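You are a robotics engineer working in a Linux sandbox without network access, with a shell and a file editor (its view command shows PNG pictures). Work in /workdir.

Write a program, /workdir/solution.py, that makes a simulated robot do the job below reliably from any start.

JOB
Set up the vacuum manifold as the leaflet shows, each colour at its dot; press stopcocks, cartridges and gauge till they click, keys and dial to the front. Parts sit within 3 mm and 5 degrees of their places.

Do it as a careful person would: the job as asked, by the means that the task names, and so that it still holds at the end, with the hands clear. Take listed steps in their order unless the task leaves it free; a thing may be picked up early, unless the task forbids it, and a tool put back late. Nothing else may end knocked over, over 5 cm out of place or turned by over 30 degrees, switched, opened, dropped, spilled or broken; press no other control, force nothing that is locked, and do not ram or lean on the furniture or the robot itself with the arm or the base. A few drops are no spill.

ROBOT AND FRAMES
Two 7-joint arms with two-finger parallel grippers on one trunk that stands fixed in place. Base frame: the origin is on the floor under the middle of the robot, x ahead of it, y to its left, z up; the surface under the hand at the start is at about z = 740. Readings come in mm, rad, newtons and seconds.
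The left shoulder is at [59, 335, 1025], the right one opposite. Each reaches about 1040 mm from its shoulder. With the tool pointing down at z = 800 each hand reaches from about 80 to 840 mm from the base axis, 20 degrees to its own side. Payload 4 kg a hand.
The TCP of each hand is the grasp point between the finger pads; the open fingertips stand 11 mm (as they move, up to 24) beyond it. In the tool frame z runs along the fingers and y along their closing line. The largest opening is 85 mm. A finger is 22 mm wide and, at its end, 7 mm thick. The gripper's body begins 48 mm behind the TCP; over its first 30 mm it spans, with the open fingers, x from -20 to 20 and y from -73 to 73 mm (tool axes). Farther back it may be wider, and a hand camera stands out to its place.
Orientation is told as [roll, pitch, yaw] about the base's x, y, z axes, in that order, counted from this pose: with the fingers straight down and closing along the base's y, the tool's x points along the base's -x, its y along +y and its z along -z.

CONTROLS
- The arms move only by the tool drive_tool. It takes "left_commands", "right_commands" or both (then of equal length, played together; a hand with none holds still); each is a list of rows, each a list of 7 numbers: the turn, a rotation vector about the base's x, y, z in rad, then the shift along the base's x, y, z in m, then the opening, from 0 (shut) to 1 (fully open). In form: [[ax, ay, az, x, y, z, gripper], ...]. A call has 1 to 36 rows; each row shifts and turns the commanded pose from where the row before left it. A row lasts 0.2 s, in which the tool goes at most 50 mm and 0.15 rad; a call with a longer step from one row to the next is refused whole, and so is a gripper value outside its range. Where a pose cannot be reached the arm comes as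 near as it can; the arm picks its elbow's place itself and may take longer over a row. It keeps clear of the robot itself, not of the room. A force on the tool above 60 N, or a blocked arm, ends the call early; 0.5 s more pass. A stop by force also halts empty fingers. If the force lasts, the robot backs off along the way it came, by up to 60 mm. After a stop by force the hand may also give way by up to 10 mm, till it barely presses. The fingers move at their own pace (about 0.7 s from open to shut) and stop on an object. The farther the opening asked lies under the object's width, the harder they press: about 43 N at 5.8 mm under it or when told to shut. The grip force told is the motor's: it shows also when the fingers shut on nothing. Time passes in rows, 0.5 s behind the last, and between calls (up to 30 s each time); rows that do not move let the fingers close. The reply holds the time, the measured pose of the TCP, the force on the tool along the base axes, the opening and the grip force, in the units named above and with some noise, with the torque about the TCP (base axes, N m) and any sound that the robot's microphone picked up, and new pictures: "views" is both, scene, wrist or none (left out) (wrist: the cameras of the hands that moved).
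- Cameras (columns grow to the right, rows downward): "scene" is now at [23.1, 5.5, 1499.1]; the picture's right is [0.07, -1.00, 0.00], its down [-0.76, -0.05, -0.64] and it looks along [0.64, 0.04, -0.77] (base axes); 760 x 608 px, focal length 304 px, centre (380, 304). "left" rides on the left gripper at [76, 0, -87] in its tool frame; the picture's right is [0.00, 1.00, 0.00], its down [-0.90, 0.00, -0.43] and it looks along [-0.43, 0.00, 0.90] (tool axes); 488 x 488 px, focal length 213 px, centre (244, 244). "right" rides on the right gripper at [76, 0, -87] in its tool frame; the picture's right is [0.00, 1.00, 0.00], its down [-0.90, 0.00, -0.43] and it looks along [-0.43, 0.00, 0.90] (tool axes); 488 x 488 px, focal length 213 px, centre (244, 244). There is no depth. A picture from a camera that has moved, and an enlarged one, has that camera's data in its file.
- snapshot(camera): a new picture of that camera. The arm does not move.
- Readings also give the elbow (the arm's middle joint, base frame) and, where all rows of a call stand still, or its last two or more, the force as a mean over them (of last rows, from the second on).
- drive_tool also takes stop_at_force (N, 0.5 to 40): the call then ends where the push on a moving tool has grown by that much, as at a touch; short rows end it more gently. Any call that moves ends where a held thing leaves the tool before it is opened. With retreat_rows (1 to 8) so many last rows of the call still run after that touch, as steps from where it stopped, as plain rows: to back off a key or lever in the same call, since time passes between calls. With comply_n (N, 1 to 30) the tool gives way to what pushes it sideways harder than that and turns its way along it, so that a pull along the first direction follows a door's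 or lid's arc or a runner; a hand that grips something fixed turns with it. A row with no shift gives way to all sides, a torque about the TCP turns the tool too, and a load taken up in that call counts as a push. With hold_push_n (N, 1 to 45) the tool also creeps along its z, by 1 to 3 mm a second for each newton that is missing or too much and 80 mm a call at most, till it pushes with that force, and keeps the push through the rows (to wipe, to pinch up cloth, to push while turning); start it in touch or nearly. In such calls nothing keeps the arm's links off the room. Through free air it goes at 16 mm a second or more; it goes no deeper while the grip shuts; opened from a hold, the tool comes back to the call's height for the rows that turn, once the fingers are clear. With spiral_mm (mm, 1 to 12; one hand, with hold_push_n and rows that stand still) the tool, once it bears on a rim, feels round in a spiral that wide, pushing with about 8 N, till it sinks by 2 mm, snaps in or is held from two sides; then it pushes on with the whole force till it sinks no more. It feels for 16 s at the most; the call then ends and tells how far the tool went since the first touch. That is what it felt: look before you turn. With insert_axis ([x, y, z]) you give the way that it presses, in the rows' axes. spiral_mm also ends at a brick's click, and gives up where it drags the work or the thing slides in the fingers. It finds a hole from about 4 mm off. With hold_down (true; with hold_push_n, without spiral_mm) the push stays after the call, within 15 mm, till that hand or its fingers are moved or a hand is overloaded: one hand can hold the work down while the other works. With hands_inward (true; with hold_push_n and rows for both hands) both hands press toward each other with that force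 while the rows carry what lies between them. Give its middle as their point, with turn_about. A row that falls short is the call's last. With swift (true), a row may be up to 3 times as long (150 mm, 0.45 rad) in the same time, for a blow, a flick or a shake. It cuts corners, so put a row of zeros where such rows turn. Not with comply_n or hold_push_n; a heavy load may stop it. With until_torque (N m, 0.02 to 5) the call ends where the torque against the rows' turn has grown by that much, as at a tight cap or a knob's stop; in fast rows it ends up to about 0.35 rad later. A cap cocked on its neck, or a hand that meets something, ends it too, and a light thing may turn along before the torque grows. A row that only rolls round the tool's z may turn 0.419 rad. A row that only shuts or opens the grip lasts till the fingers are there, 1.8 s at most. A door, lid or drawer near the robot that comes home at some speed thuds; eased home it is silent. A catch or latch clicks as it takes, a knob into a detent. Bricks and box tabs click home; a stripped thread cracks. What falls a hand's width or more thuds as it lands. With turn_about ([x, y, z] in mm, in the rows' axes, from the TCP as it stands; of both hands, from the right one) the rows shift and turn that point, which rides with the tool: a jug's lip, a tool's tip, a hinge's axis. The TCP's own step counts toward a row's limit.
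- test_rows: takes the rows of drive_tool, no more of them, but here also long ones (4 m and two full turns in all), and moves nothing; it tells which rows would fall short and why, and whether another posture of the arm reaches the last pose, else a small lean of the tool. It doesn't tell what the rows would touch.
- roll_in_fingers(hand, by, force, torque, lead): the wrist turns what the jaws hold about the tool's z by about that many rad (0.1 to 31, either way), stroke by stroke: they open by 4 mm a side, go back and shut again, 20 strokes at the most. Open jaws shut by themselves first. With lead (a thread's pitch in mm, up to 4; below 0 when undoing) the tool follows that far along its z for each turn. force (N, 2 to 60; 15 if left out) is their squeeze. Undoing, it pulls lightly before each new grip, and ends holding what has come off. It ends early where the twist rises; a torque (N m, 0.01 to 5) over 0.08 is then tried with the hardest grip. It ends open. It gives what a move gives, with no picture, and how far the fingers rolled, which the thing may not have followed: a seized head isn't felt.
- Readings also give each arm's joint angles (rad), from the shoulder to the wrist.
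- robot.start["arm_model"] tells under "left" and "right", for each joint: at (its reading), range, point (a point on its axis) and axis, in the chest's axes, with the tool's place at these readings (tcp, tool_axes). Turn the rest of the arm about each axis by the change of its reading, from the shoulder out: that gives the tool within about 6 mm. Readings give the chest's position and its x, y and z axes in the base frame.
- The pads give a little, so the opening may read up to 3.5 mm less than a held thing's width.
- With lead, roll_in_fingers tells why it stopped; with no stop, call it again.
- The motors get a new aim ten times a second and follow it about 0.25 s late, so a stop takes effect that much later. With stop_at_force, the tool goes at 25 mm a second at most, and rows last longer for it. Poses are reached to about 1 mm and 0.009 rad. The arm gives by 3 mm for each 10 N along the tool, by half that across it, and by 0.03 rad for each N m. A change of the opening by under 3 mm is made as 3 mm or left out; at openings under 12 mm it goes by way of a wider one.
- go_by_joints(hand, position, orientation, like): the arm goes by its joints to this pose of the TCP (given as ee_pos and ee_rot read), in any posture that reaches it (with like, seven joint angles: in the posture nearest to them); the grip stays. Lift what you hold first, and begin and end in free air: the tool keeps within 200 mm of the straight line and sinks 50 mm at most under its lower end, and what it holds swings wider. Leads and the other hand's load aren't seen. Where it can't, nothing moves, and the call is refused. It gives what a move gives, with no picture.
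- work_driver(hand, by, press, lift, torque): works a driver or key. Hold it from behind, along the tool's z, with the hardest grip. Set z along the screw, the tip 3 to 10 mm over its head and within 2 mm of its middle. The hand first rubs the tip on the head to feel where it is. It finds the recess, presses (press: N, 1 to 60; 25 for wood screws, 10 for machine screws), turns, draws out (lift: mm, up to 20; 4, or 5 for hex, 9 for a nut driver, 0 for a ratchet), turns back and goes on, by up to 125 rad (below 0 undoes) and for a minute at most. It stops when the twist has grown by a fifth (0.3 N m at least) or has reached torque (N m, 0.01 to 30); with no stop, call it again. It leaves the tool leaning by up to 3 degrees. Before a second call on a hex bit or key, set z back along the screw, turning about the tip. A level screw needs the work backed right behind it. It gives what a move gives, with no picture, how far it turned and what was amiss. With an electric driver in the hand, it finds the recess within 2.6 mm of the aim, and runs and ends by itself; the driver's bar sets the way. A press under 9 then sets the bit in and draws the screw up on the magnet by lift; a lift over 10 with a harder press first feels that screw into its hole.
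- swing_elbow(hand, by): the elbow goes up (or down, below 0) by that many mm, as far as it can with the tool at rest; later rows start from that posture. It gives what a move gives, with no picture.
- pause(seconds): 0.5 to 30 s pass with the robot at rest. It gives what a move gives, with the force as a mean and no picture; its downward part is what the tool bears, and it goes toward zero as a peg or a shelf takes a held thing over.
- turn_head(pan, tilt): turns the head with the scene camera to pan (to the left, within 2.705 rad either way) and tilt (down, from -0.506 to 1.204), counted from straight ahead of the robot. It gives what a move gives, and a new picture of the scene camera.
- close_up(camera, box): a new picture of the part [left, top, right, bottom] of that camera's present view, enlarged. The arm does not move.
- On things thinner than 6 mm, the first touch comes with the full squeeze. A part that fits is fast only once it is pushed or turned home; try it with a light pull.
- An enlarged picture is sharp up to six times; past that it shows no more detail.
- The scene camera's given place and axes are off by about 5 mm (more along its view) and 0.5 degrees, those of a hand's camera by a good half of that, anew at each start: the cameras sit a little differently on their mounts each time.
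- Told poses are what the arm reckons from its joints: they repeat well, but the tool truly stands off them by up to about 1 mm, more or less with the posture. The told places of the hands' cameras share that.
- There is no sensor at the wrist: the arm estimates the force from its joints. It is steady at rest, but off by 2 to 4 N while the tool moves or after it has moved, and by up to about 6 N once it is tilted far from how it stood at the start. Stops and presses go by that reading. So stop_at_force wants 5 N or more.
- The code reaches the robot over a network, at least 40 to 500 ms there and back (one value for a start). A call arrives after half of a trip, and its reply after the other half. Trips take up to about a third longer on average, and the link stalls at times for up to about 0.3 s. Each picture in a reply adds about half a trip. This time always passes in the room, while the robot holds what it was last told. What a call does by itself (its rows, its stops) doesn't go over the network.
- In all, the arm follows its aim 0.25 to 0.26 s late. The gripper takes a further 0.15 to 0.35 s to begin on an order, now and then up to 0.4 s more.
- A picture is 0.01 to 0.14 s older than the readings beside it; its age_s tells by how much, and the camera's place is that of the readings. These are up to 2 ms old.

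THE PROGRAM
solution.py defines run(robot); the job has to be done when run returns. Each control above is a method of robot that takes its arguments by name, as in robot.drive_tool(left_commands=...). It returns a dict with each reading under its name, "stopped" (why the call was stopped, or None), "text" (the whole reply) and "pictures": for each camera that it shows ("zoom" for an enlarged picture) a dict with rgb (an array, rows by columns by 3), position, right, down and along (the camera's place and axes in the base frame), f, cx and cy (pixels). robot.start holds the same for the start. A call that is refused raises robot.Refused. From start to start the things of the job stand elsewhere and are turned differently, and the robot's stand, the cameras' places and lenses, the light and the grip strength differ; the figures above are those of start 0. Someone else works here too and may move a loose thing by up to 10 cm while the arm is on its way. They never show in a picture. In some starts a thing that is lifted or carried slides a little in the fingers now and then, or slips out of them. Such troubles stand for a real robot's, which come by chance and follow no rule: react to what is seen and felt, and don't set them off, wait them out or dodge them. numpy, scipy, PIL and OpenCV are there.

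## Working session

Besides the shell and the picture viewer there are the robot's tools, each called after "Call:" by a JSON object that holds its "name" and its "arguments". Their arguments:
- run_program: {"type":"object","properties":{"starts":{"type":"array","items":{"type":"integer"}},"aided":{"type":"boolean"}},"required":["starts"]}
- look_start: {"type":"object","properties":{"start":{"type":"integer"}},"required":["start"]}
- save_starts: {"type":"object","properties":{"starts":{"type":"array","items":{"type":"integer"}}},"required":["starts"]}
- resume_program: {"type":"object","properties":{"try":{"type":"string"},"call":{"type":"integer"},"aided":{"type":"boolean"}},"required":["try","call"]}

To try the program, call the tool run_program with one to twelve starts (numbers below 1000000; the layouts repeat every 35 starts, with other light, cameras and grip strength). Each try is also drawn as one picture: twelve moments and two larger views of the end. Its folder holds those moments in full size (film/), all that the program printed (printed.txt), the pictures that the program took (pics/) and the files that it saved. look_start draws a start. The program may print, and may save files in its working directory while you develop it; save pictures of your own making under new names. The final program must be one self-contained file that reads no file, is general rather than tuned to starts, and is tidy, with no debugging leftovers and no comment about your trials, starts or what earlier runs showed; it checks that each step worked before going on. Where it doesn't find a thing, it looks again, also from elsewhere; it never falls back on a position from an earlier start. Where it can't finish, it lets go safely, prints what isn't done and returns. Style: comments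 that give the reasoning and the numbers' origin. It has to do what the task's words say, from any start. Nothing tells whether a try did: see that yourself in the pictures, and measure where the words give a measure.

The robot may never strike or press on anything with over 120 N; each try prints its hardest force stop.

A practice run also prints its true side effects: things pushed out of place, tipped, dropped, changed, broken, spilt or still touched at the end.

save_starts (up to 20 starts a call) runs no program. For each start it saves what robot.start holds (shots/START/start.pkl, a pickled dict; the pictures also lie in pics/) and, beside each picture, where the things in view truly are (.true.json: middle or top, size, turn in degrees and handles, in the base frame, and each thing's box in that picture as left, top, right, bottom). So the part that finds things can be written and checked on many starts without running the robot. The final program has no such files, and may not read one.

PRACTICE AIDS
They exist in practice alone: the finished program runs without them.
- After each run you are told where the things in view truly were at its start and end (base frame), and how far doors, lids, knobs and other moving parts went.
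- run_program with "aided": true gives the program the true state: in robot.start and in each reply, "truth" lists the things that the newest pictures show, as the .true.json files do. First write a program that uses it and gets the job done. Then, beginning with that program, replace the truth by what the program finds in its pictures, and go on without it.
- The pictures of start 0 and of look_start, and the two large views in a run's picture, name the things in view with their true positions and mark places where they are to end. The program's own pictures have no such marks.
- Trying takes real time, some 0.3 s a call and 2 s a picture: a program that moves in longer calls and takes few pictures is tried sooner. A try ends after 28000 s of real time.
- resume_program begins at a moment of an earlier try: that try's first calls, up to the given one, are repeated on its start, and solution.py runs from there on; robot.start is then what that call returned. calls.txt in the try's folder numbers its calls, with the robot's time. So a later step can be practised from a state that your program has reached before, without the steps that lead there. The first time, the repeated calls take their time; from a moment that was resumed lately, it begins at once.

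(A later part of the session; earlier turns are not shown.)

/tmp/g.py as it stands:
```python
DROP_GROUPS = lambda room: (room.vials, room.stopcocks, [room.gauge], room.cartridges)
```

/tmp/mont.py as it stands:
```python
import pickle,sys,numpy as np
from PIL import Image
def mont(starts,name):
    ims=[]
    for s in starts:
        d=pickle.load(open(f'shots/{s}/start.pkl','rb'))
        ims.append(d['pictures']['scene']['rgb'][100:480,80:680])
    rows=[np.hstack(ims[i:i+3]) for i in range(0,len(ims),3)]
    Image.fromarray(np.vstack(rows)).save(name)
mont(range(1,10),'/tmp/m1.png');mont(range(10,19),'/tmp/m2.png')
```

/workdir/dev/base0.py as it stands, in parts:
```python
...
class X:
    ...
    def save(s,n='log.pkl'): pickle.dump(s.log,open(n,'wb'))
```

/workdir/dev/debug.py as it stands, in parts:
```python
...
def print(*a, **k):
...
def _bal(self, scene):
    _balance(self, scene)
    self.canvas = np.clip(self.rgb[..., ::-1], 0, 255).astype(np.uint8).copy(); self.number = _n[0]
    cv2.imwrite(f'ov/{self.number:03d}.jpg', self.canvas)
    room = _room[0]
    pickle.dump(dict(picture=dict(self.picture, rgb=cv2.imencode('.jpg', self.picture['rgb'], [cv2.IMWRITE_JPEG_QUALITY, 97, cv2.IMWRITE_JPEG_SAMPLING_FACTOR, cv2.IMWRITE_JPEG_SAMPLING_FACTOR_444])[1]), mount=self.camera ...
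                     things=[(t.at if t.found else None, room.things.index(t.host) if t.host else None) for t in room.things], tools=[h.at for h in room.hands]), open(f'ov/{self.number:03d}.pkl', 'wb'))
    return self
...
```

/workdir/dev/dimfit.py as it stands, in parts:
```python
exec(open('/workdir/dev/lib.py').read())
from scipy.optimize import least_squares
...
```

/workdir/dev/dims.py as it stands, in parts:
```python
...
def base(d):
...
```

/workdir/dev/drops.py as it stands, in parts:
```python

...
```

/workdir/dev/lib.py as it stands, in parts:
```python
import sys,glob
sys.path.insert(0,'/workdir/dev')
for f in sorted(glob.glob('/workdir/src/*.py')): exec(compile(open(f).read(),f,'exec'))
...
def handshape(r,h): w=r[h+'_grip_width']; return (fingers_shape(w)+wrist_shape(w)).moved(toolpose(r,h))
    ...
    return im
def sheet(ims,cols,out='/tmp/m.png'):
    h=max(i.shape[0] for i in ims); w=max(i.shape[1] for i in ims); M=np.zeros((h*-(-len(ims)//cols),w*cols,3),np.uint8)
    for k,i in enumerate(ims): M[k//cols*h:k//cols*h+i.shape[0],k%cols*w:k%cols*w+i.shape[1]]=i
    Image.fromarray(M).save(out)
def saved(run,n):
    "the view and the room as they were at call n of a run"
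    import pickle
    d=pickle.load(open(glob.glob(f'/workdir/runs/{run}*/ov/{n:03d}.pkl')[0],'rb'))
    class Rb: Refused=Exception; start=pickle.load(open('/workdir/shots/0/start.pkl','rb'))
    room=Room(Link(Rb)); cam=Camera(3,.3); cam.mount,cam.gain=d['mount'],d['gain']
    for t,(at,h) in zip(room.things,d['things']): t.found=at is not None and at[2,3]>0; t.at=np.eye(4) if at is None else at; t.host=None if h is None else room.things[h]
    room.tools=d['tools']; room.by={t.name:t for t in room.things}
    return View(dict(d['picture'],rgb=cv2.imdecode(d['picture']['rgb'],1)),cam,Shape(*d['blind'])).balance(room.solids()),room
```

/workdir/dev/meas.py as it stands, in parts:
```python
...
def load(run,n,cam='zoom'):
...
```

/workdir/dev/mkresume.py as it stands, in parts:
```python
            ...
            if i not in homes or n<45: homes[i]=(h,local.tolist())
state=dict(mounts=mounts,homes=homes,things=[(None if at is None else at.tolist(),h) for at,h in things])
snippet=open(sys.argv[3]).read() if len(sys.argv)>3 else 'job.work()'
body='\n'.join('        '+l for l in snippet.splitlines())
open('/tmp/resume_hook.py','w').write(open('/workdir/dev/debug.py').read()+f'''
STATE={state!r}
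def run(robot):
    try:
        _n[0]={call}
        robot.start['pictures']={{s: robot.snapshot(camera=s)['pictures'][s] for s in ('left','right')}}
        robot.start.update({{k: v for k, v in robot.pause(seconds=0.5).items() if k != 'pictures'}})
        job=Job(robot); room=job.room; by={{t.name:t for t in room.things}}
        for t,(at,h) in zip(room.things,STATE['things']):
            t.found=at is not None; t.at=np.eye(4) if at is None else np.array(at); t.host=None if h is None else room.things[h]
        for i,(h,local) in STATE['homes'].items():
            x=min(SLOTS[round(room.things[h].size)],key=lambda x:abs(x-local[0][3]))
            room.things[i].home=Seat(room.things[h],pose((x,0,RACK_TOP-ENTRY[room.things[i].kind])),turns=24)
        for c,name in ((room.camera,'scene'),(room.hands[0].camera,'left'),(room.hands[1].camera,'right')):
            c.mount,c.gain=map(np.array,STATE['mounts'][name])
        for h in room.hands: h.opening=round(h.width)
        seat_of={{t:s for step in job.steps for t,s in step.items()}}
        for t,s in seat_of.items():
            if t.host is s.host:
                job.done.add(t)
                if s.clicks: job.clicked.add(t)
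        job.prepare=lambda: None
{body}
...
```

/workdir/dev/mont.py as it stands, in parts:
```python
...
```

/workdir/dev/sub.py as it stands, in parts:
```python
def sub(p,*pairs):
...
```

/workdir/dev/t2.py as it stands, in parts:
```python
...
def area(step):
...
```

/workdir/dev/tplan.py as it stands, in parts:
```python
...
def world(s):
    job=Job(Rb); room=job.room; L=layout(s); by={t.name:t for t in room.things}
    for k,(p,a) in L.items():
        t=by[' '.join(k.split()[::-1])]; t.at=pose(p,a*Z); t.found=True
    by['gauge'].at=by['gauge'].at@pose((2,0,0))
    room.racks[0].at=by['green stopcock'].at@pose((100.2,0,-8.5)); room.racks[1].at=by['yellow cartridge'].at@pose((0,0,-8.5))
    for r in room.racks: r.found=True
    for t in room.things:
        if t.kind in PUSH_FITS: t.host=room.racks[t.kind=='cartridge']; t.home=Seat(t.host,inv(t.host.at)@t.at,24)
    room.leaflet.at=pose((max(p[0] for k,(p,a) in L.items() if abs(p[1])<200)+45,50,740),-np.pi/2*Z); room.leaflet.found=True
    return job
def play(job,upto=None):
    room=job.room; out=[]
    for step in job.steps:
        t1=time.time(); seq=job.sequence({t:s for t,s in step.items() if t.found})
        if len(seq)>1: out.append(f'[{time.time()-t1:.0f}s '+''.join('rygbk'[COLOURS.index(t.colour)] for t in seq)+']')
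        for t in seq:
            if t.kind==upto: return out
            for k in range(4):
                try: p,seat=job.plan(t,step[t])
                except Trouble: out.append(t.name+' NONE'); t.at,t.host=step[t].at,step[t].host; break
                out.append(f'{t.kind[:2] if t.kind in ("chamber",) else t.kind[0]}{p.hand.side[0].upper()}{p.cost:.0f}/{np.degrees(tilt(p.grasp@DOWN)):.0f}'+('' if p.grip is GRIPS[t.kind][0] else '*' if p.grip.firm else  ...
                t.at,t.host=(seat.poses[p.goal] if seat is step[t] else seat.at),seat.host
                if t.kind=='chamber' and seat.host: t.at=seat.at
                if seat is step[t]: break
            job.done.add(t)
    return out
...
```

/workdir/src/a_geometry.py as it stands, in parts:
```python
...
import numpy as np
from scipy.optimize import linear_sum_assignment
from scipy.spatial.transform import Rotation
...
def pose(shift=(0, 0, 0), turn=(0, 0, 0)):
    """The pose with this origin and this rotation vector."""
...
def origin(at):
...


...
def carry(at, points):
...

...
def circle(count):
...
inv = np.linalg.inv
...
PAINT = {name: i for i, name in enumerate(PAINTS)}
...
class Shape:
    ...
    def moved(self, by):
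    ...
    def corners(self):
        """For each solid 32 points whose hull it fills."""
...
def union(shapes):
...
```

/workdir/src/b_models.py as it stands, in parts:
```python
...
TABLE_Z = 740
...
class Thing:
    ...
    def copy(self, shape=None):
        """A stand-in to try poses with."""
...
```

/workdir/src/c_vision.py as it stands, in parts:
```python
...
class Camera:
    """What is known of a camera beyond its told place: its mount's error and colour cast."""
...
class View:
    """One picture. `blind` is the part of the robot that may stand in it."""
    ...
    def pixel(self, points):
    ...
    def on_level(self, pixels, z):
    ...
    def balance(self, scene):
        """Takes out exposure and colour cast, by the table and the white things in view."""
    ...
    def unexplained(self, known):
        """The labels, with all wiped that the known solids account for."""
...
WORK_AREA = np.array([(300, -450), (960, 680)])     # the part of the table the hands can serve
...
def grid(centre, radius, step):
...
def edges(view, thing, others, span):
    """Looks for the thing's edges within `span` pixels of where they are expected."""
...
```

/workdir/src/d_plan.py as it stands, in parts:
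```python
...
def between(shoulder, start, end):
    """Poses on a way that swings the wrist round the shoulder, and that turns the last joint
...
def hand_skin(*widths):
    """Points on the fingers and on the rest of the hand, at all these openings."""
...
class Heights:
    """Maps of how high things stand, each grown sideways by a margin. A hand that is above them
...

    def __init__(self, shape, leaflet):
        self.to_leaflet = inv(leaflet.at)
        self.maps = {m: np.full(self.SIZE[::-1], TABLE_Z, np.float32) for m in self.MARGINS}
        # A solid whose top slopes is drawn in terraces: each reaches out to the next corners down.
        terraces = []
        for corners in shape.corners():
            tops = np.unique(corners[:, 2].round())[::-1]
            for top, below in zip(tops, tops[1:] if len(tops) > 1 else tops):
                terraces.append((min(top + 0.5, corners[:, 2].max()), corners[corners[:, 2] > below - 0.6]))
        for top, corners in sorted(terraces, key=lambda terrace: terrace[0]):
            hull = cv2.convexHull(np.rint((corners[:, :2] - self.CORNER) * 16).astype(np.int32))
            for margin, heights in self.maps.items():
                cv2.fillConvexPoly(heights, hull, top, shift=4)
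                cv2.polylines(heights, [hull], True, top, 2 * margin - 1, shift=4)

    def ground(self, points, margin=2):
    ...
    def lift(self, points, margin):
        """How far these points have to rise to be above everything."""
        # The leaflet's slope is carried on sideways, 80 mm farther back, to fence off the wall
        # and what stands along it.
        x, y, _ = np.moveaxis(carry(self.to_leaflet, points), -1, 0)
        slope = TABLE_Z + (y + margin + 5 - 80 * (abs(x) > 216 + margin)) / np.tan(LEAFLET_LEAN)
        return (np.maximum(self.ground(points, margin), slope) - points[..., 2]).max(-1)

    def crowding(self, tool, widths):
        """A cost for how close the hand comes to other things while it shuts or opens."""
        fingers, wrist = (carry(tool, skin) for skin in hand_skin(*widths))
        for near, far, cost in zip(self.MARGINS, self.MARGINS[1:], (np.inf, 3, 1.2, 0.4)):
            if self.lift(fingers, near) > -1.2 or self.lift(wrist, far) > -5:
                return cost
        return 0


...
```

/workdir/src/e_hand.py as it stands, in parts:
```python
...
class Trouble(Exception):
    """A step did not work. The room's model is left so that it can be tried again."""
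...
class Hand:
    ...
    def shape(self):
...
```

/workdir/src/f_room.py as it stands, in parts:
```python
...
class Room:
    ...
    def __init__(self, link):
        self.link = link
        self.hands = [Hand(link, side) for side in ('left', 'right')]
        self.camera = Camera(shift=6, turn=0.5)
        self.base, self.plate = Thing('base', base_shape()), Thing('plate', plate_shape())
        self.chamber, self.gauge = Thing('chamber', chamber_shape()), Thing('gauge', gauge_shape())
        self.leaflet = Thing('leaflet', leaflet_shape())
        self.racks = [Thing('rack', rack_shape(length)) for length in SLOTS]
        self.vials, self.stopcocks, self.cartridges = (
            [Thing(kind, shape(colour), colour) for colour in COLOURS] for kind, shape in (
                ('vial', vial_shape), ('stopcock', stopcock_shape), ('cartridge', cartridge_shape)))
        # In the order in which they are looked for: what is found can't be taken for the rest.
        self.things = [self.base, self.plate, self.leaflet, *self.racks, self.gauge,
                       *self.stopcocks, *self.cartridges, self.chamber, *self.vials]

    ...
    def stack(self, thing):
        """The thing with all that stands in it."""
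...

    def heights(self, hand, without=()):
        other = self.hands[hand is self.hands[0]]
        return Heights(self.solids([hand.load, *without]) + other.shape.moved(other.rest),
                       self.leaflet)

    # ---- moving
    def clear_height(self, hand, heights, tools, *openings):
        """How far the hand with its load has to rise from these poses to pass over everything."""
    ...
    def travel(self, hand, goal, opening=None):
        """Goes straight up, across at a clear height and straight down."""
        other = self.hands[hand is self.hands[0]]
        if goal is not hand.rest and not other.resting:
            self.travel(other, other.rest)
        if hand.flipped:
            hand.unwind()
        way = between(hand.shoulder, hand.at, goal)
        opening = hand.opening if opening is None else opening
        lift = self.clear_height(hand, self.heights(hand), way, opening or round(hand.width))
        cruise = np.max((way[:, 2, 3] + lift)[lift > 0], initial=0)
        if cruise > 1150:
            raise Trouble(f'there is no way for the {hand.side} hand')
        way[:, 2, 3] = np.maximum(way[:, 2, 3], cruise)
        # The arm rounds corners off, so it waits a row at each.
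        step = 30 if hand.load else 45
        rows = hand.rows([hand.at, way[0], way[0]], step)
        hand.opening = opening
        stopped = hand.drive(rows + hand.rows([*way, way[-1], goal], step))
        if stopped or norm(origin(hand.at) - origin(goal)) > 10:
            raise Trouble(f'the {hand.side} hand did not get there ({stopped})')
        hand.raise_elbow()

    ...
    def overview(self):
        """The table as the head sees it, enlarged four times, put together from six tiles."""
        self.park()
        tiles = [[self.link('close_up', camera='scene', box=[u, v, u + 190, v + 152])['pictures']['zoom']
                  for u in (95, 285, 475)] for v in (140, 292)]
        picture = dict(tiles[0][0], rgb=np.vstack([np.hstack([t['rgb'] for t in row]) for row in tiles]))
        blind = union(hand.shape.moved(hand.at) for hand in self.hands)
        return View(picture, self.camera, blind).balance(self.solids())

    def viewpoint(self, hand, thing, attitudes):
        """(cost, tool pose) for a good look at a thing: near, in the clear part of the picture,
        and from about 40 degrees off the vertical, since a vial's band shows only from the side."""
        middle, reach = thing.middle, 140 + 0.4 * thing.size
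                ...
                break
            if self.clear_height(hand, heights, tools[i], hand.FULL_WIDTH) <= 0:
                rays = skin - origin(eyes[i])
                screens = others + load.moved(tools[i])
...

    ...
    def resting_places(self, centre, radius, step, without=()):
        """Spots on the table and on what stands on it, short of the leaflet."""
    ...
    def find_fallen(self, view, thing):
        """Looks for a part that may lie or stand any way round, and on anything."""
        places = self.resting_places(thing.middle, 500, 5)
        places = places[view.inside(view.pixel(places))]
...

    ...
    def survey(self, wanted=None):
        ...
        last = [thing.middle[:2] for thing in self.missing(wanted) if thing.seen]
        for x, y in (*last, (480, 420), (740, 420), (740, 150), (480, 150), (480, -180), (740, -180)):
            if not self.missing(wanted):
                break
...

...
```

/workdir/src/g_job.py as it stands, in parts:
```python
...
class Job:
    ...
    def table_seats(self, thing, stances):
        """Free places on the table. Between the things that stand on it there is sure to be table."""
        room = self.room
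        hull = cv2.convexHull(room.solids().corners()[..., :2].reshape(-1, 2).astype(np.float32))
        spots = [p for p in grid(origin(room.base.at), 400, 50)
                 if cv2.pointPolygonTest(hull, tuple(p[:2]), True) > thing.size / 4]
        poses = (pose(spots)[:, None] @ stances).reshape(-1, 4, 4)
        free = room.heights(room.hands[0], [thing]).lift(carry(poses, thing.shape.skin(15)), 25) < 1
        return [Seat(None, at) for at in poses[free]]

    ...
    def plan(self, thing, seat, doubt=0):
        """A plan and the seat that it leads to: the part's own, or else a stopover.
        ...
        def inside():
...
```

```bash
cd /workdir; L=runs/034_start1/log.txt; n=$(grep -n "DROPPED the yellow" $L | head -1 | cut -d: -f1); sed -n "$((n-5)),$((n+400))p" $L | grep -v "fit key\|close_up {'camera': 'scene" | cut -c1-200 | head -75
```

```text
279 t574 r drive 3 [ 0.  0. 12.] at [431.6, -209.9, 796.6] F [0.8, 0.2, 0.7] w 13.6 46.6
280 t575 r drive 2 [ 0.   0.  59.4] at [431.8, -209.8, 856.9] F [0.6, -0.2, 0.1] w 13.6 46.9
281 t576 r drive 2 [-16.3  88.1   0. ] at [414.9, -121.7, 856.2] F [2.6, 0.1, 1.4] w 13.6 46.6
282 t577 r drive 1 [0. 0. 0.] at [414.8, -121.8, 856.3] F [2.5, 0.2, 1.8] w 25.2 0.1
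283 t578 r drive 1 [0. 0. 0.] at [414.8, -121.8, 856.3] F [2.4, 0.2, 1.9] w 25.2 0.1
>>> DROPPED the yellow stopcock
== survey cpu74
284 t582 r drive 14 [   5.2 -208.2  143.7] at [420.0, -329.6, 1000.5] F [2.4, 1.7, 2.8] w 25.2 0.1 q [0.175, 0.171, 0.206, 1.826, -0.035, 1.147, 0.044]
== find_fallen yellow stopcock cpu76
   search yellow stopcock 17472 0.24 [798.6 -41.3 780.4]
291 t591 r drive 17 [ 328.6  238.3 -176. ] at [748.7, -91.1, 824.5] F [3.9, 1.5, -0.3] w 25.2 0.1 q [0.443, 1.026, 0.3, 0.956, -0.342, 0.935, -0.817]
292 close_up {'camera': 'right', 'box': [98, 159, 260, 321]}
   search yellow stopcock 296 0.21 [802.4 -72.5 840.5]
   fit yellow stopcock q0.41 d [-1.9 -7.8 -0.6] [-14.3   4.5   2.1] at [800.4 -80.3 839.9] 137.9 | err [551.   14.1 109.2] yaw -68 tilt 15/90
   fit yellow stopcock q0.44 d [ 0.  -2.  -0.1] [-3.6  0.1  1.4] at [800.4 -82.3 839.8] 139.7 | err [550.8  13.1 108.5] yaw -66 tilt 18/90
   fit yellow stopcock q0.36 d [ 0.1  0.3 -0.8] [ 0.  -0.1  0.2] at [800.5 -82.  839. ] 139.8 | err [550.8  13.5 107.8] yaw -66 tilt 18/90
   search yellow stopcock 296 0.01 [824.6 -37.8 850. ]
   search yellow stopcock 296 0.03 [825.6 -39.3 854.2]
   search yellow stopcock 296 0.05 [798.2   3.7 770.2]
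   search yellow stopcock 296 0.00 [827.4 -36.1 879.4]
293 t600 r drive 32 [-0.1 -0.2 40. ] at [748.9, -91.8, 864.0] F [2.2, -0.7, 0.3] w 25.2 0.1 q [0.216, 1.002, -0.297, 0.895, 0.284, 1.011, 1.656]
294 close_up {'camera': 'right', 'box': [201, 119, 363, 281]}
   search yellow stopcock 296 0.00 [816.9 -18.5 840.5]
   search yellow stopcock 296 -0.03 [796.6 -73.  742.5]
   search yellow stopcock 296 0.02 [784.  -52.3 746.7]
   search yellow stopcock 296 0.06 [782.3 -19.  761.7]
   search yellow stopcock 296 0.02 [806.7  -8.3 780.4]
295 t607 r drive 23 [-338.4   23.4   16.5] at [410.5, -68.6, 880.8] F [1.4, 1.1, 1.3] w 25.2 0.1 q [0.665, 0.658, 0.066, 1.515, -0.058, 1.23, -0.026]
296 snapshot {'camera': 'right'}
== find_fallen yellow stopcock cpu80
   search yellow stopcock 4954 0.21 [ 371.2 -437.3  746.7]
297 t612 r drive 16 [ -52.2 -359.3  -74.1] at [357.8, -428.1, 806.5] F [1.9, 0.4, 0.5] w 25.2 0.0 q [-0.073, 0.602, 0.346, 2.025, -0.234, 0.827, 0.272]
298 close_up {'camera': 'right', 'box': [165, 146, 327, 308]}
   search yellow stopcock 318 -0.09 [ 341.1 -400.7  733. ]
   search yellow stopcock 318 0.11 [ 351.2 -406.4  749.8]
   search yellow stopcock 318 0.11 [ 354.8 -407.4  756.7]
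   search yellow stopcock 318 0.14 [ 337.2 -431.5  761.7]
   search yellow stopcock 318 -0.01 [ 317.3 -437.9  772. ]
299 t618 r drive 22 [50.5  0.2  0.2] at [409.0, -427.2, 806.7] F [1.5, 0.5, 0.0] w 25.2 0.0 q [0.26, 0.787, 0.836, 1.878, -0.59, 1.051, -1.176]
300 t620 r swing 1 [0 0 0] at [409.1, -427.4, 806.8] F [1.4, 1.0, 1.3] w 25.2 0.1
301 close_up {'camera': 'right', 'box': [198, 132, 360, 294]}
   search yellow stopcock 318 -0.06 [ 377.5 -393.2  733. ]
   search yellow stopcock 318 0.09 [ 385.8 -385.   742.5]
   search yellow stopcock 318 0.09 [ 377.3 -413.9  756.7]
   search yellow stopcock 318 0.13 [ 373.9 -414.8  761.7]
   search yellow stopcock 318 -0.01 [ 378.5 -394.2  772. ]
302 t629 r drive 36 [186.1 388.7  72.7] at [595.0, -39.2, 879.2] F [1.3, 0.9, 0.1] w 25.2 0.1 q [0.365, 0.744, -0.246, 1.36, 0.232, 0.878, -0.346]
303 t635 r drive 27 [-165.2  408.7  -39. ] at [430.5, 371.0, 842.9] F [1.9, -0.3, 2.8] w 25.2 0.0 q [0.885, 1.065, -0.508, 1.019, 0.721, 0.663, 0.599]
304 t637 r swing 1 [0 0 0] at [429.5, 370.0, 840.8] F [1.4, 0.3, -0.2] w 25.2 0.1
305 snapshot {'camera': 'right'}
== find_fallen yellow stopcock cpu82
   search yellow stopcock 4085 0.06 [294.8 344.6 772. ]
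306 t644 r drive 27 [  -9.5 -700.   159.2] at [419.9, -330.2, 999.3] F [1.9, -0.6, 1.5] w 25.2 0.1 q [0.138, 0.176, 0.169, 1.824, -0.033, 1.147, 0.051]
307 t648 l drive 15 [ 260.9 -139.6 -119.9] at [640.0, 419.9, 880.2] F [-0.9, -0.5, 1.4] w 66.4 0.0 q [0.195, 0.689, 0.588, 1.569, -0.571, 0.777, -0.56]
308 t650 l swing 1 [0 0 0] at [640.2, 420.3, 880.7] F [1.9, -0.7, 1.8] w 66.4 0.1
309 snapshot {'camera': 'left'}
== find_fallen yellow stopcock cpu83
   search yellow stopcock 10062 0.10 [586.5 372.5 756.7]
310 t658 l drive 29 [  -0.2 -270.3  -40.2] at [640.4, 150.5, 840.5] F [-0.8, 0.3, -1.2] w 66.4 0.0 q [0.017, 0.801, -0.497, 1.503, 0.581, 0.709, 0.565]
311 t660 l swing 1 [0 0 0] at [640.3, 149.9, 840.3] F [-0.3, -1.1, -0.6] w 66.4 0.0
312 snapshot {'camera': 'left'}
== find_fallen yellow stopcock cpu84
   search yellow stopcock 5295 0.04 [808.5  -5.2 756.7]
313 t667 l drive 25 [-110.3  -49.9   40.2] at [529.6, 99.8, 880.4] F [0.3, 1.2, 0.9] w 66.4 0.0 q [0.586, 0.853, 0.3, 1.141, -0.215, 1.442, -0.934]
314 snapshot {'camera': 'left'}
== find_fallen yellow stopcock cpu85
   search yellow stopcock 9768 0.06 [444.6  51.4 786.4]
315 t672 l drive 12 [ -99.6 -179.8    0.1] at [429.9, -79.6, 881.0] F [-0.3, -0.3, -0.1] w 66.4 0.0
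316 snapshot {'camera': 'left'}
== find_fallen yellow stopcock cpu86
   search yellow stopcock 7485 0.18 [ 386.5 -383.4  746.7]
317 t680 l drive 25 [210.1 -50.4 -40.5] at [640.8, -129.6, 840.7] F [-1.4, -0.8, -0.3] w 66.4 0.1 q [0.569, 1.061, -0.293, 0.843, 0.314, 1.011, 0.885]
318 snapshot {'camera': 'left'}
== find_fallen yellow stopcock cpu88
   search yellow stopcock 7779 0.13 [ 664.8 -157.5  787.4]
```

```bash
cd /workdir; cat dev/ov.py; ls runs/034_start1/ov | sed -n '/^290/p'; python3 - <<'E'
import sys; sys.path.insert(0,'/workdir/dev')
from lib import *
view,room=saved('034',290)
im=np.clip(view.rgb,0,255).astype(np.uint8).copy()
for x in range(100,1101,100):
    for y in range(-700,901,100):
        p=view.pixel(np.array([x,y,740.])); 
        if view.inside(p):
            cv2.circle(im,tuple(p.astype(int).tolist()),4,(255,0,255),-1)
            if x%200==100 and y%200==100: cv2.putText(im,f'{x},{y}',tuple(p.astype(int).tolist()),0,0.8,(255,255,255),2)
Image.fromarray(cv2.resize(im,None,fx=.55,fy=.55,interpolation=cv2.INTER_AREA)).save('/tmp/m.png')
E
```

```text
import sys,glob
sys.path.insert(0,'/workdir/dev')
from mont import mont
import os
if os.path.exists("/tmp/m.png"): os.remove("/tmp/m.png")
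d=glob.glob(f'/workdir/runs/{sys.argv[1]}*')[0]
fs=[(glob.glob(f'{d}/ov/{int(n):03d}.jpg')+glob.glob(f'{d}/pics/{int(n):03d}_*.png'))[0] for n in sys.argv[2:]]
mont(fs,'/tmp/m.png',min(4,len(fs)),488)
290.jpg
290.pkl
```

View /tmp/m.png

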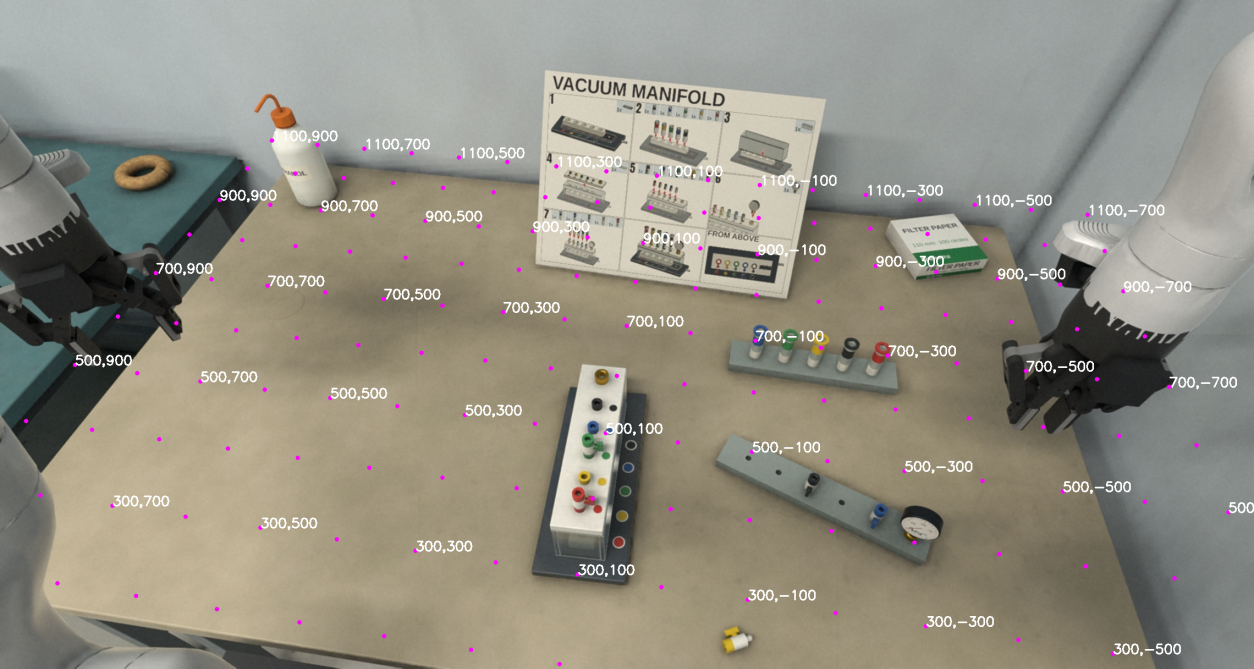

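```bash
cd /workdir; ls shots | tr '\n' ' '; cat > /tmp/t.py <<'E'
import sys; sys.path.insert(0,'/workdir/dev')
from lib import *
import pickle,json
ims=[]
for s in range(20):
    r=pickle.load(open(f'/workdir/shots/{s}/start.pkl','rb'))
    v=View(r['pictures']['scene'],Camera(3,.3),union([handshape(r,'left'),handshape(r,'right')])).balance(union([]))
    xs,ys=np.meshgrid(np.arange(1300,0,-5.),np.arange(1100,-900,-5.),indexing='ij')
    q=v.pixel(np.stack([xs,ys,740+0*xs],-1)).astype(np.float32)
    im=np.clip(cv2.remap(v.rgb,q,None,cv2.INTER_LINEAR),0,255).astype(np.uint8)
    lab=cv2.remap(v.labels,q,None,cv2.INTER_NEAREST,borderValue=99)
    m=cv2.morphologyEx((lab==PAINT['table']).astype(np.uint8),cv2.MORPH_OPEN,np.ones((5,5)))
    n,cc,st,_=cv2.connectedComponentsWithStats(m,connectivity=4); k=1+st[1:,4].argmax()
    P=np.c_[xs[cc==k],ys[cc==k]].astype(np.float32)
    rect=cv2.minAreaRect(P); B=cv2.boxPoints(rect)
    print(s,np.round(rect[0]),np.round(sorted(rect[1])),round((rect[2]+45)%90-45,1),'x',B[:,0].min().round(),B[:,0].max().round(),'y',B[:,1].min().round(),B[:,1].max().round())
    cv2.polylines(im,[np.c_[(1100-B[:,1])/5,(1300-B[:,0])/5].astype(np.int32)],True,(255,0,255),1)
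    ims.append(im)
sheet(ims[:12],3)
E
python3 /tmp/t.py
```

```text
0 1 10 11 12 13 14 15 16 17 18 19 2 3 4 5 6 7 8 9 0 [695.  95.] [ 850. 1360.] 0.0 x 270.0 1120.0 y -585.0 775.0
1 [582. 148.] [ 846. 1364.] -0.6 x 153.0 1012.0 y -539.0 834.0
2 [698.  96.] [ 859. 1350.] 0.4 x 264.0 1132.0 y -582.0 774.0
3 [694. 186.] [ 857. 1367.] -0.5 x 260.0 1127.0 y -501.0 873.0
4 [713. 195.] [ 871. 1374.] 0.3 x 274.0 1152.0 y -494.0 884.0
5 [645.  48.] [ 850. 1345.] 0.0 x 220.0 1070.0 y -625.0 720.0
6 [660. 148.] [ 870. 1355.] 0.0 x 225.0 1095.0 y -530.0 825.0
7 [678.  82.] [ 885. 1375.] 0.0 x 235.0 1120.0 y -605.0 770.0
8 [600. 187.] [ 850. 1345.] 0.0 x 175.0 1025.0 y -485.0 860.0
9 [708.  80.] [ 855. 1350.] 0.0 x 280.0 1135.0 y -595.0 755.0
10 [608. 160.] [ 855. 1360.] 0.0 x 180.0 1035.0 y -520.0 840.0
11 [608. 194.] [ 873. 1381.] -0.6 x 165.0 1052.0 y -501.0 889.0
12 [607. 150.] [ 855. 1360.] 0.0 x 180.0 1035.0 y -530.0 830.0
13 [600. 152.] [ 850. 1355.] 0.0 x 175.0 1025.0 y -525.0 830.0
14 [641. 183.] [ 848. 1352.] 0.9 x 206.0 1076.0 y -500.0 866.0
15 [602.  87.] [ 855. 1355.] 0.0 x 175.0 1030.0 y -590.0 765.0
16 [610.  95.] [ 850. 1340.] 0.0 x 185.0 1035.0 y -575.0 765.0
17 [605.  78.] [ 850. 1345.] 0.0 x 180.0 1030.0 y -595.0 750.0
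18 [708. 200.] [ 865. 1370.] 0.0 x 275.0 1140.0 y -485.0 885.0
19 [620. 195.] [ 870. 1380.] 0.0 x 185.0 1055.0 y -495.0 885.0
```

View /tmp/m.png

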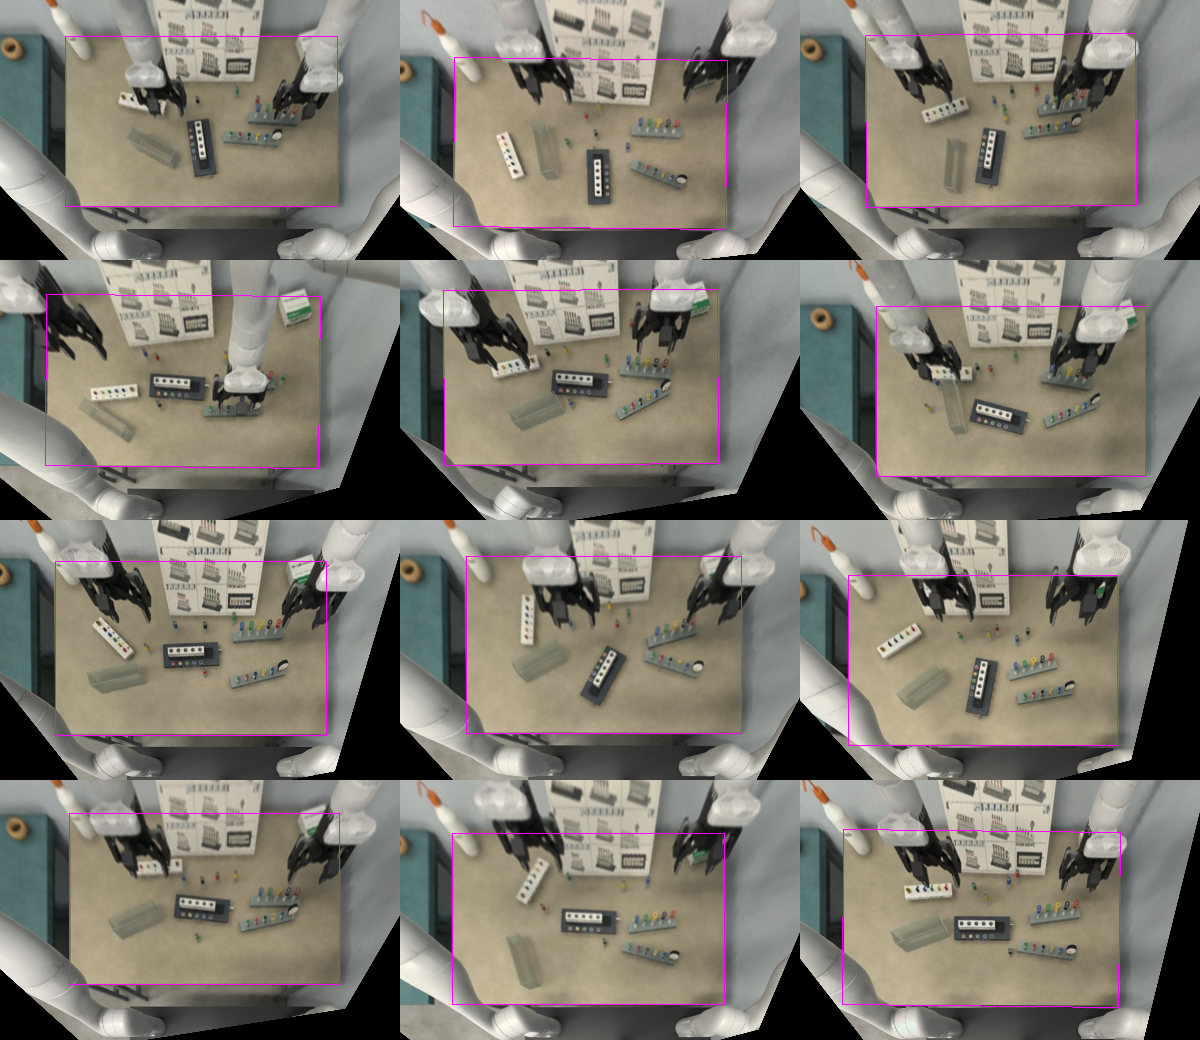

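```bash
cd /workdir; cat > /tmp/t.py <<'E'
import sys; sys.path.insert(0,'/workdir/dev')
from lib import *
import pickle
edge=dict(zip(range(20),(-585,-539,-582,-501,-494,-625,-530,-605,-485,-595,-520,-501,-530,-525,-500,-590,-575,-595,-485,-495)))
skin=np.vstack(hand_skin(30))
for d in sorted(glob.glob('/workdir/runs/0[23]*')):
    s=int(d.split('start')[1]); out=[]
    for f in glob.glob(d+'/ov/*.pkl'):
        T=pickle.load(open(f,'rb'))['tools'][1]; out.append((round(carry(T,skin)[:,1].min()-edge[s]),f[-7:-4]))
    if out: print(d[-11:],sorted(out)[:4])
E
python3 /tmp/t.py; grep -n "in_work_area\|WORK_AREA\|Heights(" src/*.py dev/t*.py | cut -c1-170; cat dev/layouts.py | head -30
```

```text
/020_start0 [(181, '073'), (182, '011'), (182, '013'), (182, '015')]
/022_start0 [(181, '331'), (181, '333'), (181, '335'), (181, '337')]
/022_start1 [(127, '496'), (135, '011'), (135, '046'), (135, '048')]
/022_start2 [(178, '011'), (178, '013'), (178, '015'), (178, '017')]
/022_start3 [(97, '043'), (97, '045'), (97, '047'), (97, '049')]
023_start17 [(191, '021'), (192, '011'), (192, '013'), (192, '015')]
/023_start3 [(-43, '124'), (-41, '119'), (-16, '117'), (98, '011')]
/023_start4 [(91, '027'), (91, '029'), (91, '032'), (91, '035')]
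/023_start7 [(65, '508'), (65, '511'), (72, '506'), (201, '011')]
/023_start8 [(81, '122'), (81, '124'), (81, '128'), (81, '131')]
/023_start9 [(109, '337'), (109, '342'), (110, '339'), (114, '365')]
/025_start8 [(81, '031'), (81, '033'), (82, '011'), (82, '013')]
/026_start8 [(82, '372'), (82, '378'), (82, '383'), (82, '386')]
/027_start0 [(182, '311'), (182, '313'), (182, '314'), (182, '316')]
/028_start2 [(179, '317'), (179, '319'), (179, '320'), (179, '322')]
/029_start9 [(192, '634'), (192, '636'), (192, '637'), (192, '640')]
/030_start8 [(81, '279'), (81, '281'), (81, '282'), (81, '284')]
/031_start0 [(182, '356'), (183, '311'), (183, '313'), (183, '316')]
/032_start0 [(181, '311'), (182, '313'), (182, '315'), (182, '317')]
/033_start1 [(136, '013'), (136, '015'), (136, '017'), (136, '019')]
/034_start1 [(-12, '301'), (23, '298'), (135, '480'), (135, '482')]
src/c_vision.py:103:        table = (paint == PAINT['table']) & in_work_area(self.on_level(q, TABLE_Z))
src/c_vision.py:130:WORK_AREA = np.array([(300, -450), (960, 680)])     # the part of the table the hands can serve
src/c_vision.py:133:def in_work_area(points):
src/c_vision.py:134:    return ((points[..., :2] > WORK_AREA[0]) & (points[..., :2] < WORK_AREA[1])).all(-1)
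src/f_room.py:62:        return Heights(self.solids([hand.load, *without]) + other.shape.moved(other.rest),
src/f_room.py:227:        places = grid(np.append(WORK_AREA.mean(0), TABLE_Z), 700, step)
src/f_room.py:231:        places = places[(in_work_area(places) | (thing is self.leaflet))
src/f_room.py:234:            free = Heights(self.solids(), self.leaflet).lift(places[:, None], 2) < 1
src/f_room.py:240:        heights, places = Heights(self.solids(without), self.leaflet), grid(centre, radius, step)
src/f_room.py:243:                      & in_work_area(places)]
src/f_room.py:269:        labels, heights = view.unexplained(others), Heights(others, self.leaflet)
src/g_job.py:191:                if in_work_area(centre + 60 * way):
dev/t2.py:7:    xs,ys=(np.arange(a,b,step) for a,b in WORK_AREA.T); return np.array(list(itertools.product(xs,ys,[TABLE_Z])),float)
import json,glob,numpy as np
ORDER=['red','yellow','green','blue','black']
def rz(a): c,s=np.cos(a),np.sin(a); return np.array([[c,-s,0],[s,c,0],[0,0,1.]])
def truth(s):
    T={}
    for f in glob.glob(f'shots/{s}/pics/*.true.json'):
        for t in json.load(open(f))['things']: T[t['name']]=t
    return T
def layout(s):
    T=truth(s); L={}
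    def g(n,off=(0,0),z=740): t=T[n]; a=np.radians(t['yaw']); return np.array([*t['centre'][:2],z])+rz(a)@[*off,0],a
    L['base']=g('manifold base',(-10,0)); L['plate']=g('manifold top plate'); L['chamber']=g('glass chamber')
    for c in ORDER:
        if c+' catch vial' in T: L['vial '+c]=g(c+' catch vial')
    p,a=g('red luer stopcock',(0,5),748.5)
    for i,c in enumerate(['green','red','black','yellow','blue']): L['stopcock '+c]=(p+rz(a)@[42*(i-1),0,0],a)
    L['gauge']=(p+rz(a)@[42*4,0,-1],a)
    p,a=g('red silica cartridge',z=748.5)
    for i,c in enumerate(['blue','green','yellow','black','red']): L['cartridge '+c]=(p+rz(a)@[42*(i-4),0,0],a)
    return L
```

```bash
cd /workdir; cat > /tmp/e.py <<'E'
exec(open('/workdir/dev/sub.py').read())
sub('c_vision.py',"in_work_area(self.on_level(q, TABLE_Z))","in_area(self.on_level(q, TABLE_Z), WORK_AREA)",
'''WORK_AREA = np.array([(300, -450), (960, 680)])     # the part of the table the hands can serve


def in_work_area(points):
    return ((points[..., :2] > WORK_AREA[0]) & (points[..., :2] < WORK_AREA[1])).all(-1)
''','''WORK_AREA = np.array([(300, -450), (960, 680)])     # what the hands can serve well


def in_area(points, area, inset=0):
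    return ((points[..., :2] > area[0] + inset) & (points[..., :2] < area[1] - inset)).all(-1)


def table_area(view):
    """The near right and far left corners of the table top, as far as the hands reach. It is the
    largest patch of its colour, and stands square to the robot."""
    points = np.stack(np.meshgrid(np.arange(100, 1300, 5), np.arange(-800, 1000, 5), [TABLE_Z]), -1)[:, :, 0]
    labels = cv2.remap(view.labels, view.pixel(points).astype(np.float32), None, cv2.INTER_NEAREST,
                       borderValue=PAINT['any'])
    mask = cv2.morphologyEx(np.uint8(labels == PAINT['table']), cv2.MORPH_OPEN, np.ones((5, 5)))
    _, patches = cv2.connectedComponents(mask, connectivity=4)
    top = points[patches == np.bincount(patches[patches > 0], minlength=1).argmax(), :2]
    # A hundredth of the top is left out on each side, against stray pixels; that is 10 to 15 mm.
    low, high = np.percentile(top, (1, 99), axis=0) + [[-10], [10]]
    return np.array([np.minimum(low, WORK_AREA[0]), (WORK_AREA[1, 0], max(high[1], WORK_AREA[1, 1]))])
''')
sub('d_plan.py','''    def __init__(self, shape, leaflet):
        self.to_leaflet = inv(leaflet.at)
''','''    def __init__(self, shape, leaflet, table):
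        self.to_leaflet, self.wall = inv(leaflet.at), table[0, 1]
''','''        # The leaflet's slope is carried on sideways, 80 mm farther back, to fence off the wall
        # and what stands along it.
''','''        # The leaflet's slope is carried on sideways, 80 mm farther back, to fence off the wall
        # and what stands along it. A second wall stands just past the table's right edge.
''','''        return (np.maximum(self.ground(points, margin), slope) - points[..., 2]).max(-1)''',
'''        slope[points[..., 1] < self.wall] = np.inf
        return (np.maximum(self.ground(points, margin), slope) - points[..., 2]).max(-1)''')
sub('f_room.py','''        self.camera = Camera(shift=6, turn=0.5)
''','''        self.camera, self.table = Camera(shift=6, turn=0.5), WORK_AREA
''','''    def heights(self, hand, without=()):
        other = self.hands[hand is self.hands[0]]
        return Heights(self.solids([hand.load, *without]) + other.shape.moved(other.rest),
                       self.leaflet)
''','''    def heights(self, hand=None, without=()):
        """What stands on the table; for a hand that includes the other one at rest."""
        solids = self.solids([hand and hand.load, *without])
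        if hand:
            other = self.hands[hand is self.hands[0]]
            solids += other.shape.moved(other.rest)
        return Heights(solids, self.leaflet, self.table)
''','''        """Goes straight up, across at a clear height and straight down."""''',
'''        """Goes straight up, across at a clear height and straight down. A load is kept as low as
        that allows, so that it doesn't fall far if it slips."""''',
'''        way = between(hand.shoulder, hand.at, goal)
        opening = hand.opening if opening is None else opening
        lift = self.clear_height(hand, self.heights(hand), way, opening or round(hand.width))
        cruise = np.max((way[:, 2, 3] + lift)[lift > 0], initial=0)
        if cruise > 1150:
            raise Trouble(f'there is no way for the {hand.side} hand')
        way[:, 2, 3] = np.maximum(way[:, 2, 3], cruise)
''','''        way = between(hand.shoulder, hand.at, goal)
        opening = hand.opening if opening is None else opening
        lift = self.clear_height(hand, self.heights(hand), way, opening or round(hand.width))
        need = way[:, 2, 3] + lift
        if need.max() > 1150:
            raise Trouble(f'there is no way for the {hand.side} hand')
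        if hand.load:
            need = np.maximum(maximum_filter1d(need, 3), min(way[[0, -1], 2, 3]))
            way[:, 2, 3] = np.minimum(np.maximum.accumulate(need), np.maximum.accumulate(need[::-1])[::-1])
        else:
            way[:, 2, 3] = np.maximum(way[:, 2, 3], np.max(need[lift > 0], initial=0))
''','''                  for u in (95, 285, 475)] for v in (140, 292)]
        picture = dict(tiles[0][0], rgb=np.vstack([np.hstack([t['rgb'] for t in row]) for row in tiles]))
        blind = union(hand.shape.moved(hand.at) for hand in self.hands)
        return View(picture, self.camera, blind).balance(self.solids())
''','''                  for u in (95, 285, 475)] for v in (170, 322)]
        picture = dict(tiles[0][0], rgb=np.vstack([np.hstack([t['rgb'] for t in row]) for row in tiles]))
        blind = union(hand.shape.moved(hand.at) for hand in self.hands)
        view = View(picture, self.camera, blind).balance(self.solids())
        self.table = table_area(view)
        return view
''','''        places = grid(np.append(WORK_AREA.mean(0), TABLE_Z), 700, step)''','''        places = grid(np.append(self.table.mean(0), TABLE_Z), 800, step)''',
'''        places = places[(in_work_area(places) | (thing is self.leaflet))''','''        places = places[(in_area(places, self.table) | (thing is self.leaflet))''',
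'''            free = Heights(self.solids(), self.leaflet).lift(places[:, None], 2) < 1
            places = places[free]
''','''            places = places[self.heights().lift(places[:, None], 2) < 1]
''','''        heights, places = Heights(self.solids(without), self.leaflet), grid(centre, radius, step)''',
'''        heights, places = self.heights(without=without), grid(centre, radius, step)''',
"& in_work_area(places)]","& in_area(places, self.table)]",
"labels, heights = view.unexplained(others), Heights(others, self.leaflet)","labels, heights = view.unexplained(others), self.heights(without=[thing])",
"self.resting_places(thing.middle, 500, 5)","self.resting_places(thing.middle, 700, 5)",
'''        for x, y in (*last, (480, 420), (740, 420), (740, 150), (480, 150), (480, -180), (740, -180)):
''','''        sweep = self.table[0] + [(250, 1000), (520, 1000), (520, 690), (250, 690), (250, 380), (520, 380)]
        for x, y in (*last, *sweep):
''')
sub('a_geometry.py','from scipy.optimize','from scipy.ndimage import maximum_filter1d\nfrom scipy.optimize')
sub('g_job.py',"if in_work_area(centre + 60 * way):","if in_area(centre + 40 * way, room.table, 60) or way @ (origin(room.base.at) - centre) > 0:",
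'''        """Free places on the table. Between the things that stand on it there is sure to be table."""
        room = self.room
        hull = cv2.convexHull(room.solids().corners()[..., :2].reshape(-1, 2).astype(np.float32))
        spots = [p for p in grid(origin(room.base.at), 400, 50)
                 if cv2.pointPolygonTest(hull, tuple(p[:2]), True) > thing.size / 4]
        poses = (pose(spots)[:, None] @ stances).reshape(-1, 4, 4)
        free = room.heights(room.hands[0], [thing]).lift(carry(poses, thing.shape.skin(15)), 25) < 1
''','''        """Free places on the table, well away from its edges."""
        room = self.room
        spots = grid(origin(room.base.at), 400, 50)
        spots = spots[in_area(spots, room.table, 120 + thing.size / 2)]
        poses = (pose(spots)[:, None] @ stances).reshape(-1, 4, 4)
        free = room.heights(without=[thing]).lift(carry(poses, thing.shape.skin(15)), 25) < 1
''')
sub('dev/debug.py',"tools=[h.at for h in room.hands])","tools=[h.at for h in room.hands], table=room.table)")
sub('dev/lib.py',"room.tools=d['tools'];","room.tools=d['tools']; room.table=d.get('table',np.array([(170,-540),(960,800.)]));")
sub('dev/mkresume.py',"job.prepare=lambda: None","room.table=np.array(STATE['table'])\n        job.prepare=lambda: None","state=dict(","state=dict(table=np.array(s.get('table',[(170,-540),(960,800)])).tolist(),")
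sub('dev/tplan.py',"room.leaflet.found=True","room.leaflet.found=True\n    room.table=np.array([((270,153,264,260,274,220,225,235,175,280,180,165,180,175,206,175,185,180,275,185)[s],(-585,-539,-582,-501,-494,-625,-530,-605,-485,-595,-520,-501,-530,-525,-500,-590,-575,-595,-485,-495)[s]),(960,750.)])",
"                try: p,seat=job.plan(t,step[t])\n                except Trouble:","                p,seat=job.plan(t,step[t])\n                if np.isinf(p.cost):")
E
python3 /tmp/e.py; cat > /tmp/t.py <<'E'
import sys,time; sys.path.insert(0,'/workdir/dev')
from lib import *
for d in sorted(glob.glob('/workdir/runs/02[23]*'))+['/workdir/runs/034_start1']:
    n=int(sorted(glob.glob(d+'/ov/*.pkl'))[0][-7:-4]); v,room=saved(d.split('/')[-1],n); print(d[-11:],table_area(v).tolist())
E
python3 /tmp/t.py; (python3 dev/tplan.py 3 4 8 18 > /tmp/p1.txt &  python3 dev/tplan.py 11 14 19 10 > /tmp/p2.txt; wait); cat /tmp/p1.txt /tmp/p2.txt
```

```text
/022_start0 [[265.0, -585.0], [960.0, 770.0]]
/022_start1 [[170.0, -525.0], [960.0, 820.0]]
/022_start2 [[265.0, -575.0], [960.0, 766.6500000000087]]
/022_start3 [[265.0, -495.0], [960.0, 860.0]]
023_start17 [[190.0, -595.0], [960.0, 750.0]]
/023_start3 [[265.0, -495.0], [960.0, 860.0]]
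/023_start4 [[275.0, -490.0], [960.0, 870.0]]
/023_start7 [[235.0, -605.0], [960.0, 770.0]]
/023_start8 [[235.0, -485.0], [960.0, 840.0]]
/023_start9 [[275.0, -595.0], [960.0, 750.0]]
/034_start1 [[170.0, -525.0], [960.0, 820.0]]
3 [10s rgykb] vL1/23 vR3/30 vL3/30 vL0/0 vL1/30 chL0/0 pL0/0 [9s rgykb] sL0/0 sL0/0 sL3/0 sL0/0 sR8/0!> sL3/0 gL1/23 [17s kbgyr] cL13/38! cL3/30 cL3/30 cL2/30 cL3/45 39s
4 [9s rgykb] vR6/37 vL1/30 vL2/30 vL1/23 vL0/0 chL0/0 pL2/0 [8s rgykb] sL0/0 sL0/0 sL4/8 sL0/8 sR8/0!> sL3/0 gR2/30 [15s kbgyr] cL6/45* cL3/30 cL3/30 cL2/30 cL3/38 34s
8 [11s yrgkb] vL0/8 vL2/23 vL0/0 vR1/23 vL1/15 chL0/8 pL1/0 [8s rgykb] sL0/0 sL0/0 sL3/0 sL0/0 sR9/0!> sL3/0 gR1/15 [18s kbgyr] cL7/45* cR2/30 cL2/30 cL1/30 cL2/30 40s
18 [10s rygkb] vL0/0 vL0/8 vL0/0 vL2/38 vL0/0 chL0/0 pL5/15* [7s rgykb] sL1/8 sL0/8 sL5/15 sL1/15 sR8/0!> sL3/8 gR1/30 [16s kbgyr] cL7/53 cL3/30 cL3/30 cL3/45 cL4/53 37s
11 [10s brygk] vL1/15 vL2/30 vL0/0 vL1/7 vL0/0 chL0/0 pL0/8 [8s rygbk] sL0/0 sL2/0 sL1/0 sR6/8!> sL1/0 sL1/0 gR2/30 [17s bgykr] cL1/30 cL1/30 cL1/30 cR6/45* cL2/38 39s
14 [11s grkyb] vR1/15 vL1/30 vL0/8 vL2/23 vL1/30 chL0/0 pL0/0 [9s rgykb] sL0/0 sL0/0 sL3/0 sL0/0 sR8/0!> sL3/0 gR1/15 [20s kbgyr] cL8/45* cL1/30 cL2/30 cL2/30 cL4/30 42s
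19 [11s rgykb] vL1/30 vL0/8 vL1/8 vL0/15 vL0/8 chL0/8 pL0/8 [8s rgykb] sL1/15 sL1/15 sL4/23 sL1/23 sR8/0!> sL3/8 gL1/30 [16s kbgyr] cR12/30! cL1/30 cR1/30 cR1/30 cR1/30 39s
10 [9s yrbgk] vL1/30 vL0/0 vR1/15 vL3/15 vL0/0 chL0/15 pL1/15 [9s rgykb] sL0/0 sL0/0 sR7/8!> sL3/0 sL0/0 sR10/38!> sL3/0 gR3/8 [21s kbgyr] cL9/53* cL4/30 cL3/30 cL2/30 cL2/30 42s
```

```bash
cd /workdir; cat > /tmp/e.py <<'E'
exec(open('/workdir/dev/sub.py').read())
sub('d_plan.py',''' A second wall stands just past the table's right edge.
''','''
''','''        slope[points[..., 1] < self.wall] = np.inf
''','','''        fingers, wrist = (carry(tool, skin) for skin in hand_skin(*widths))
''','''        fingers, wrist = (carry(tool, skin) for skin in hand_skin(*widths))
        if wrist[:, 1].min() < self.side:       # a second wall stands just past the table's right edge
            return np.inf
''','self.to_leaflet, self.wall =','self.to_leaflet, self.side =')
sub('f_room.py','''            if self.clear_height(hand, heights, tools[i], hand.FULL_WIDTH) <= 0:
''','''            if (self.clear_height(hand, heights, tools[i], hand.FULL_WIDTH) <= 0
                    and not heights.crowding(tools[i], (hand.FULL_WIDTH,)) > 1):
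''')
E
python3 /tmp/e.py; dev/build.sh dev/debug.py dev/drops.py /tmp/g.py; cat > dev/sum.sh <<'E'
#!/bin/bash
# the story of a try in short
for d in /workdir/runs/$1*; do echo "--- $d"; grep -v "fit key" $d/log.txt | grep -n -E "^== (install|shove|push_home)|   plan .*(relay|width \(.*, -)|>>>|   check (inf|[1-9])" | cut -c1-${2:-130} | sed 's/ cpu[0-9]*//' | awk '/== install/{h=$0;next}{if(h!=""){print h;h=""};print}' | uniq -f1 -c | cut -c6-; done
E
chmod +x dev/sum.sh
```

```text
2172 solution.py
```

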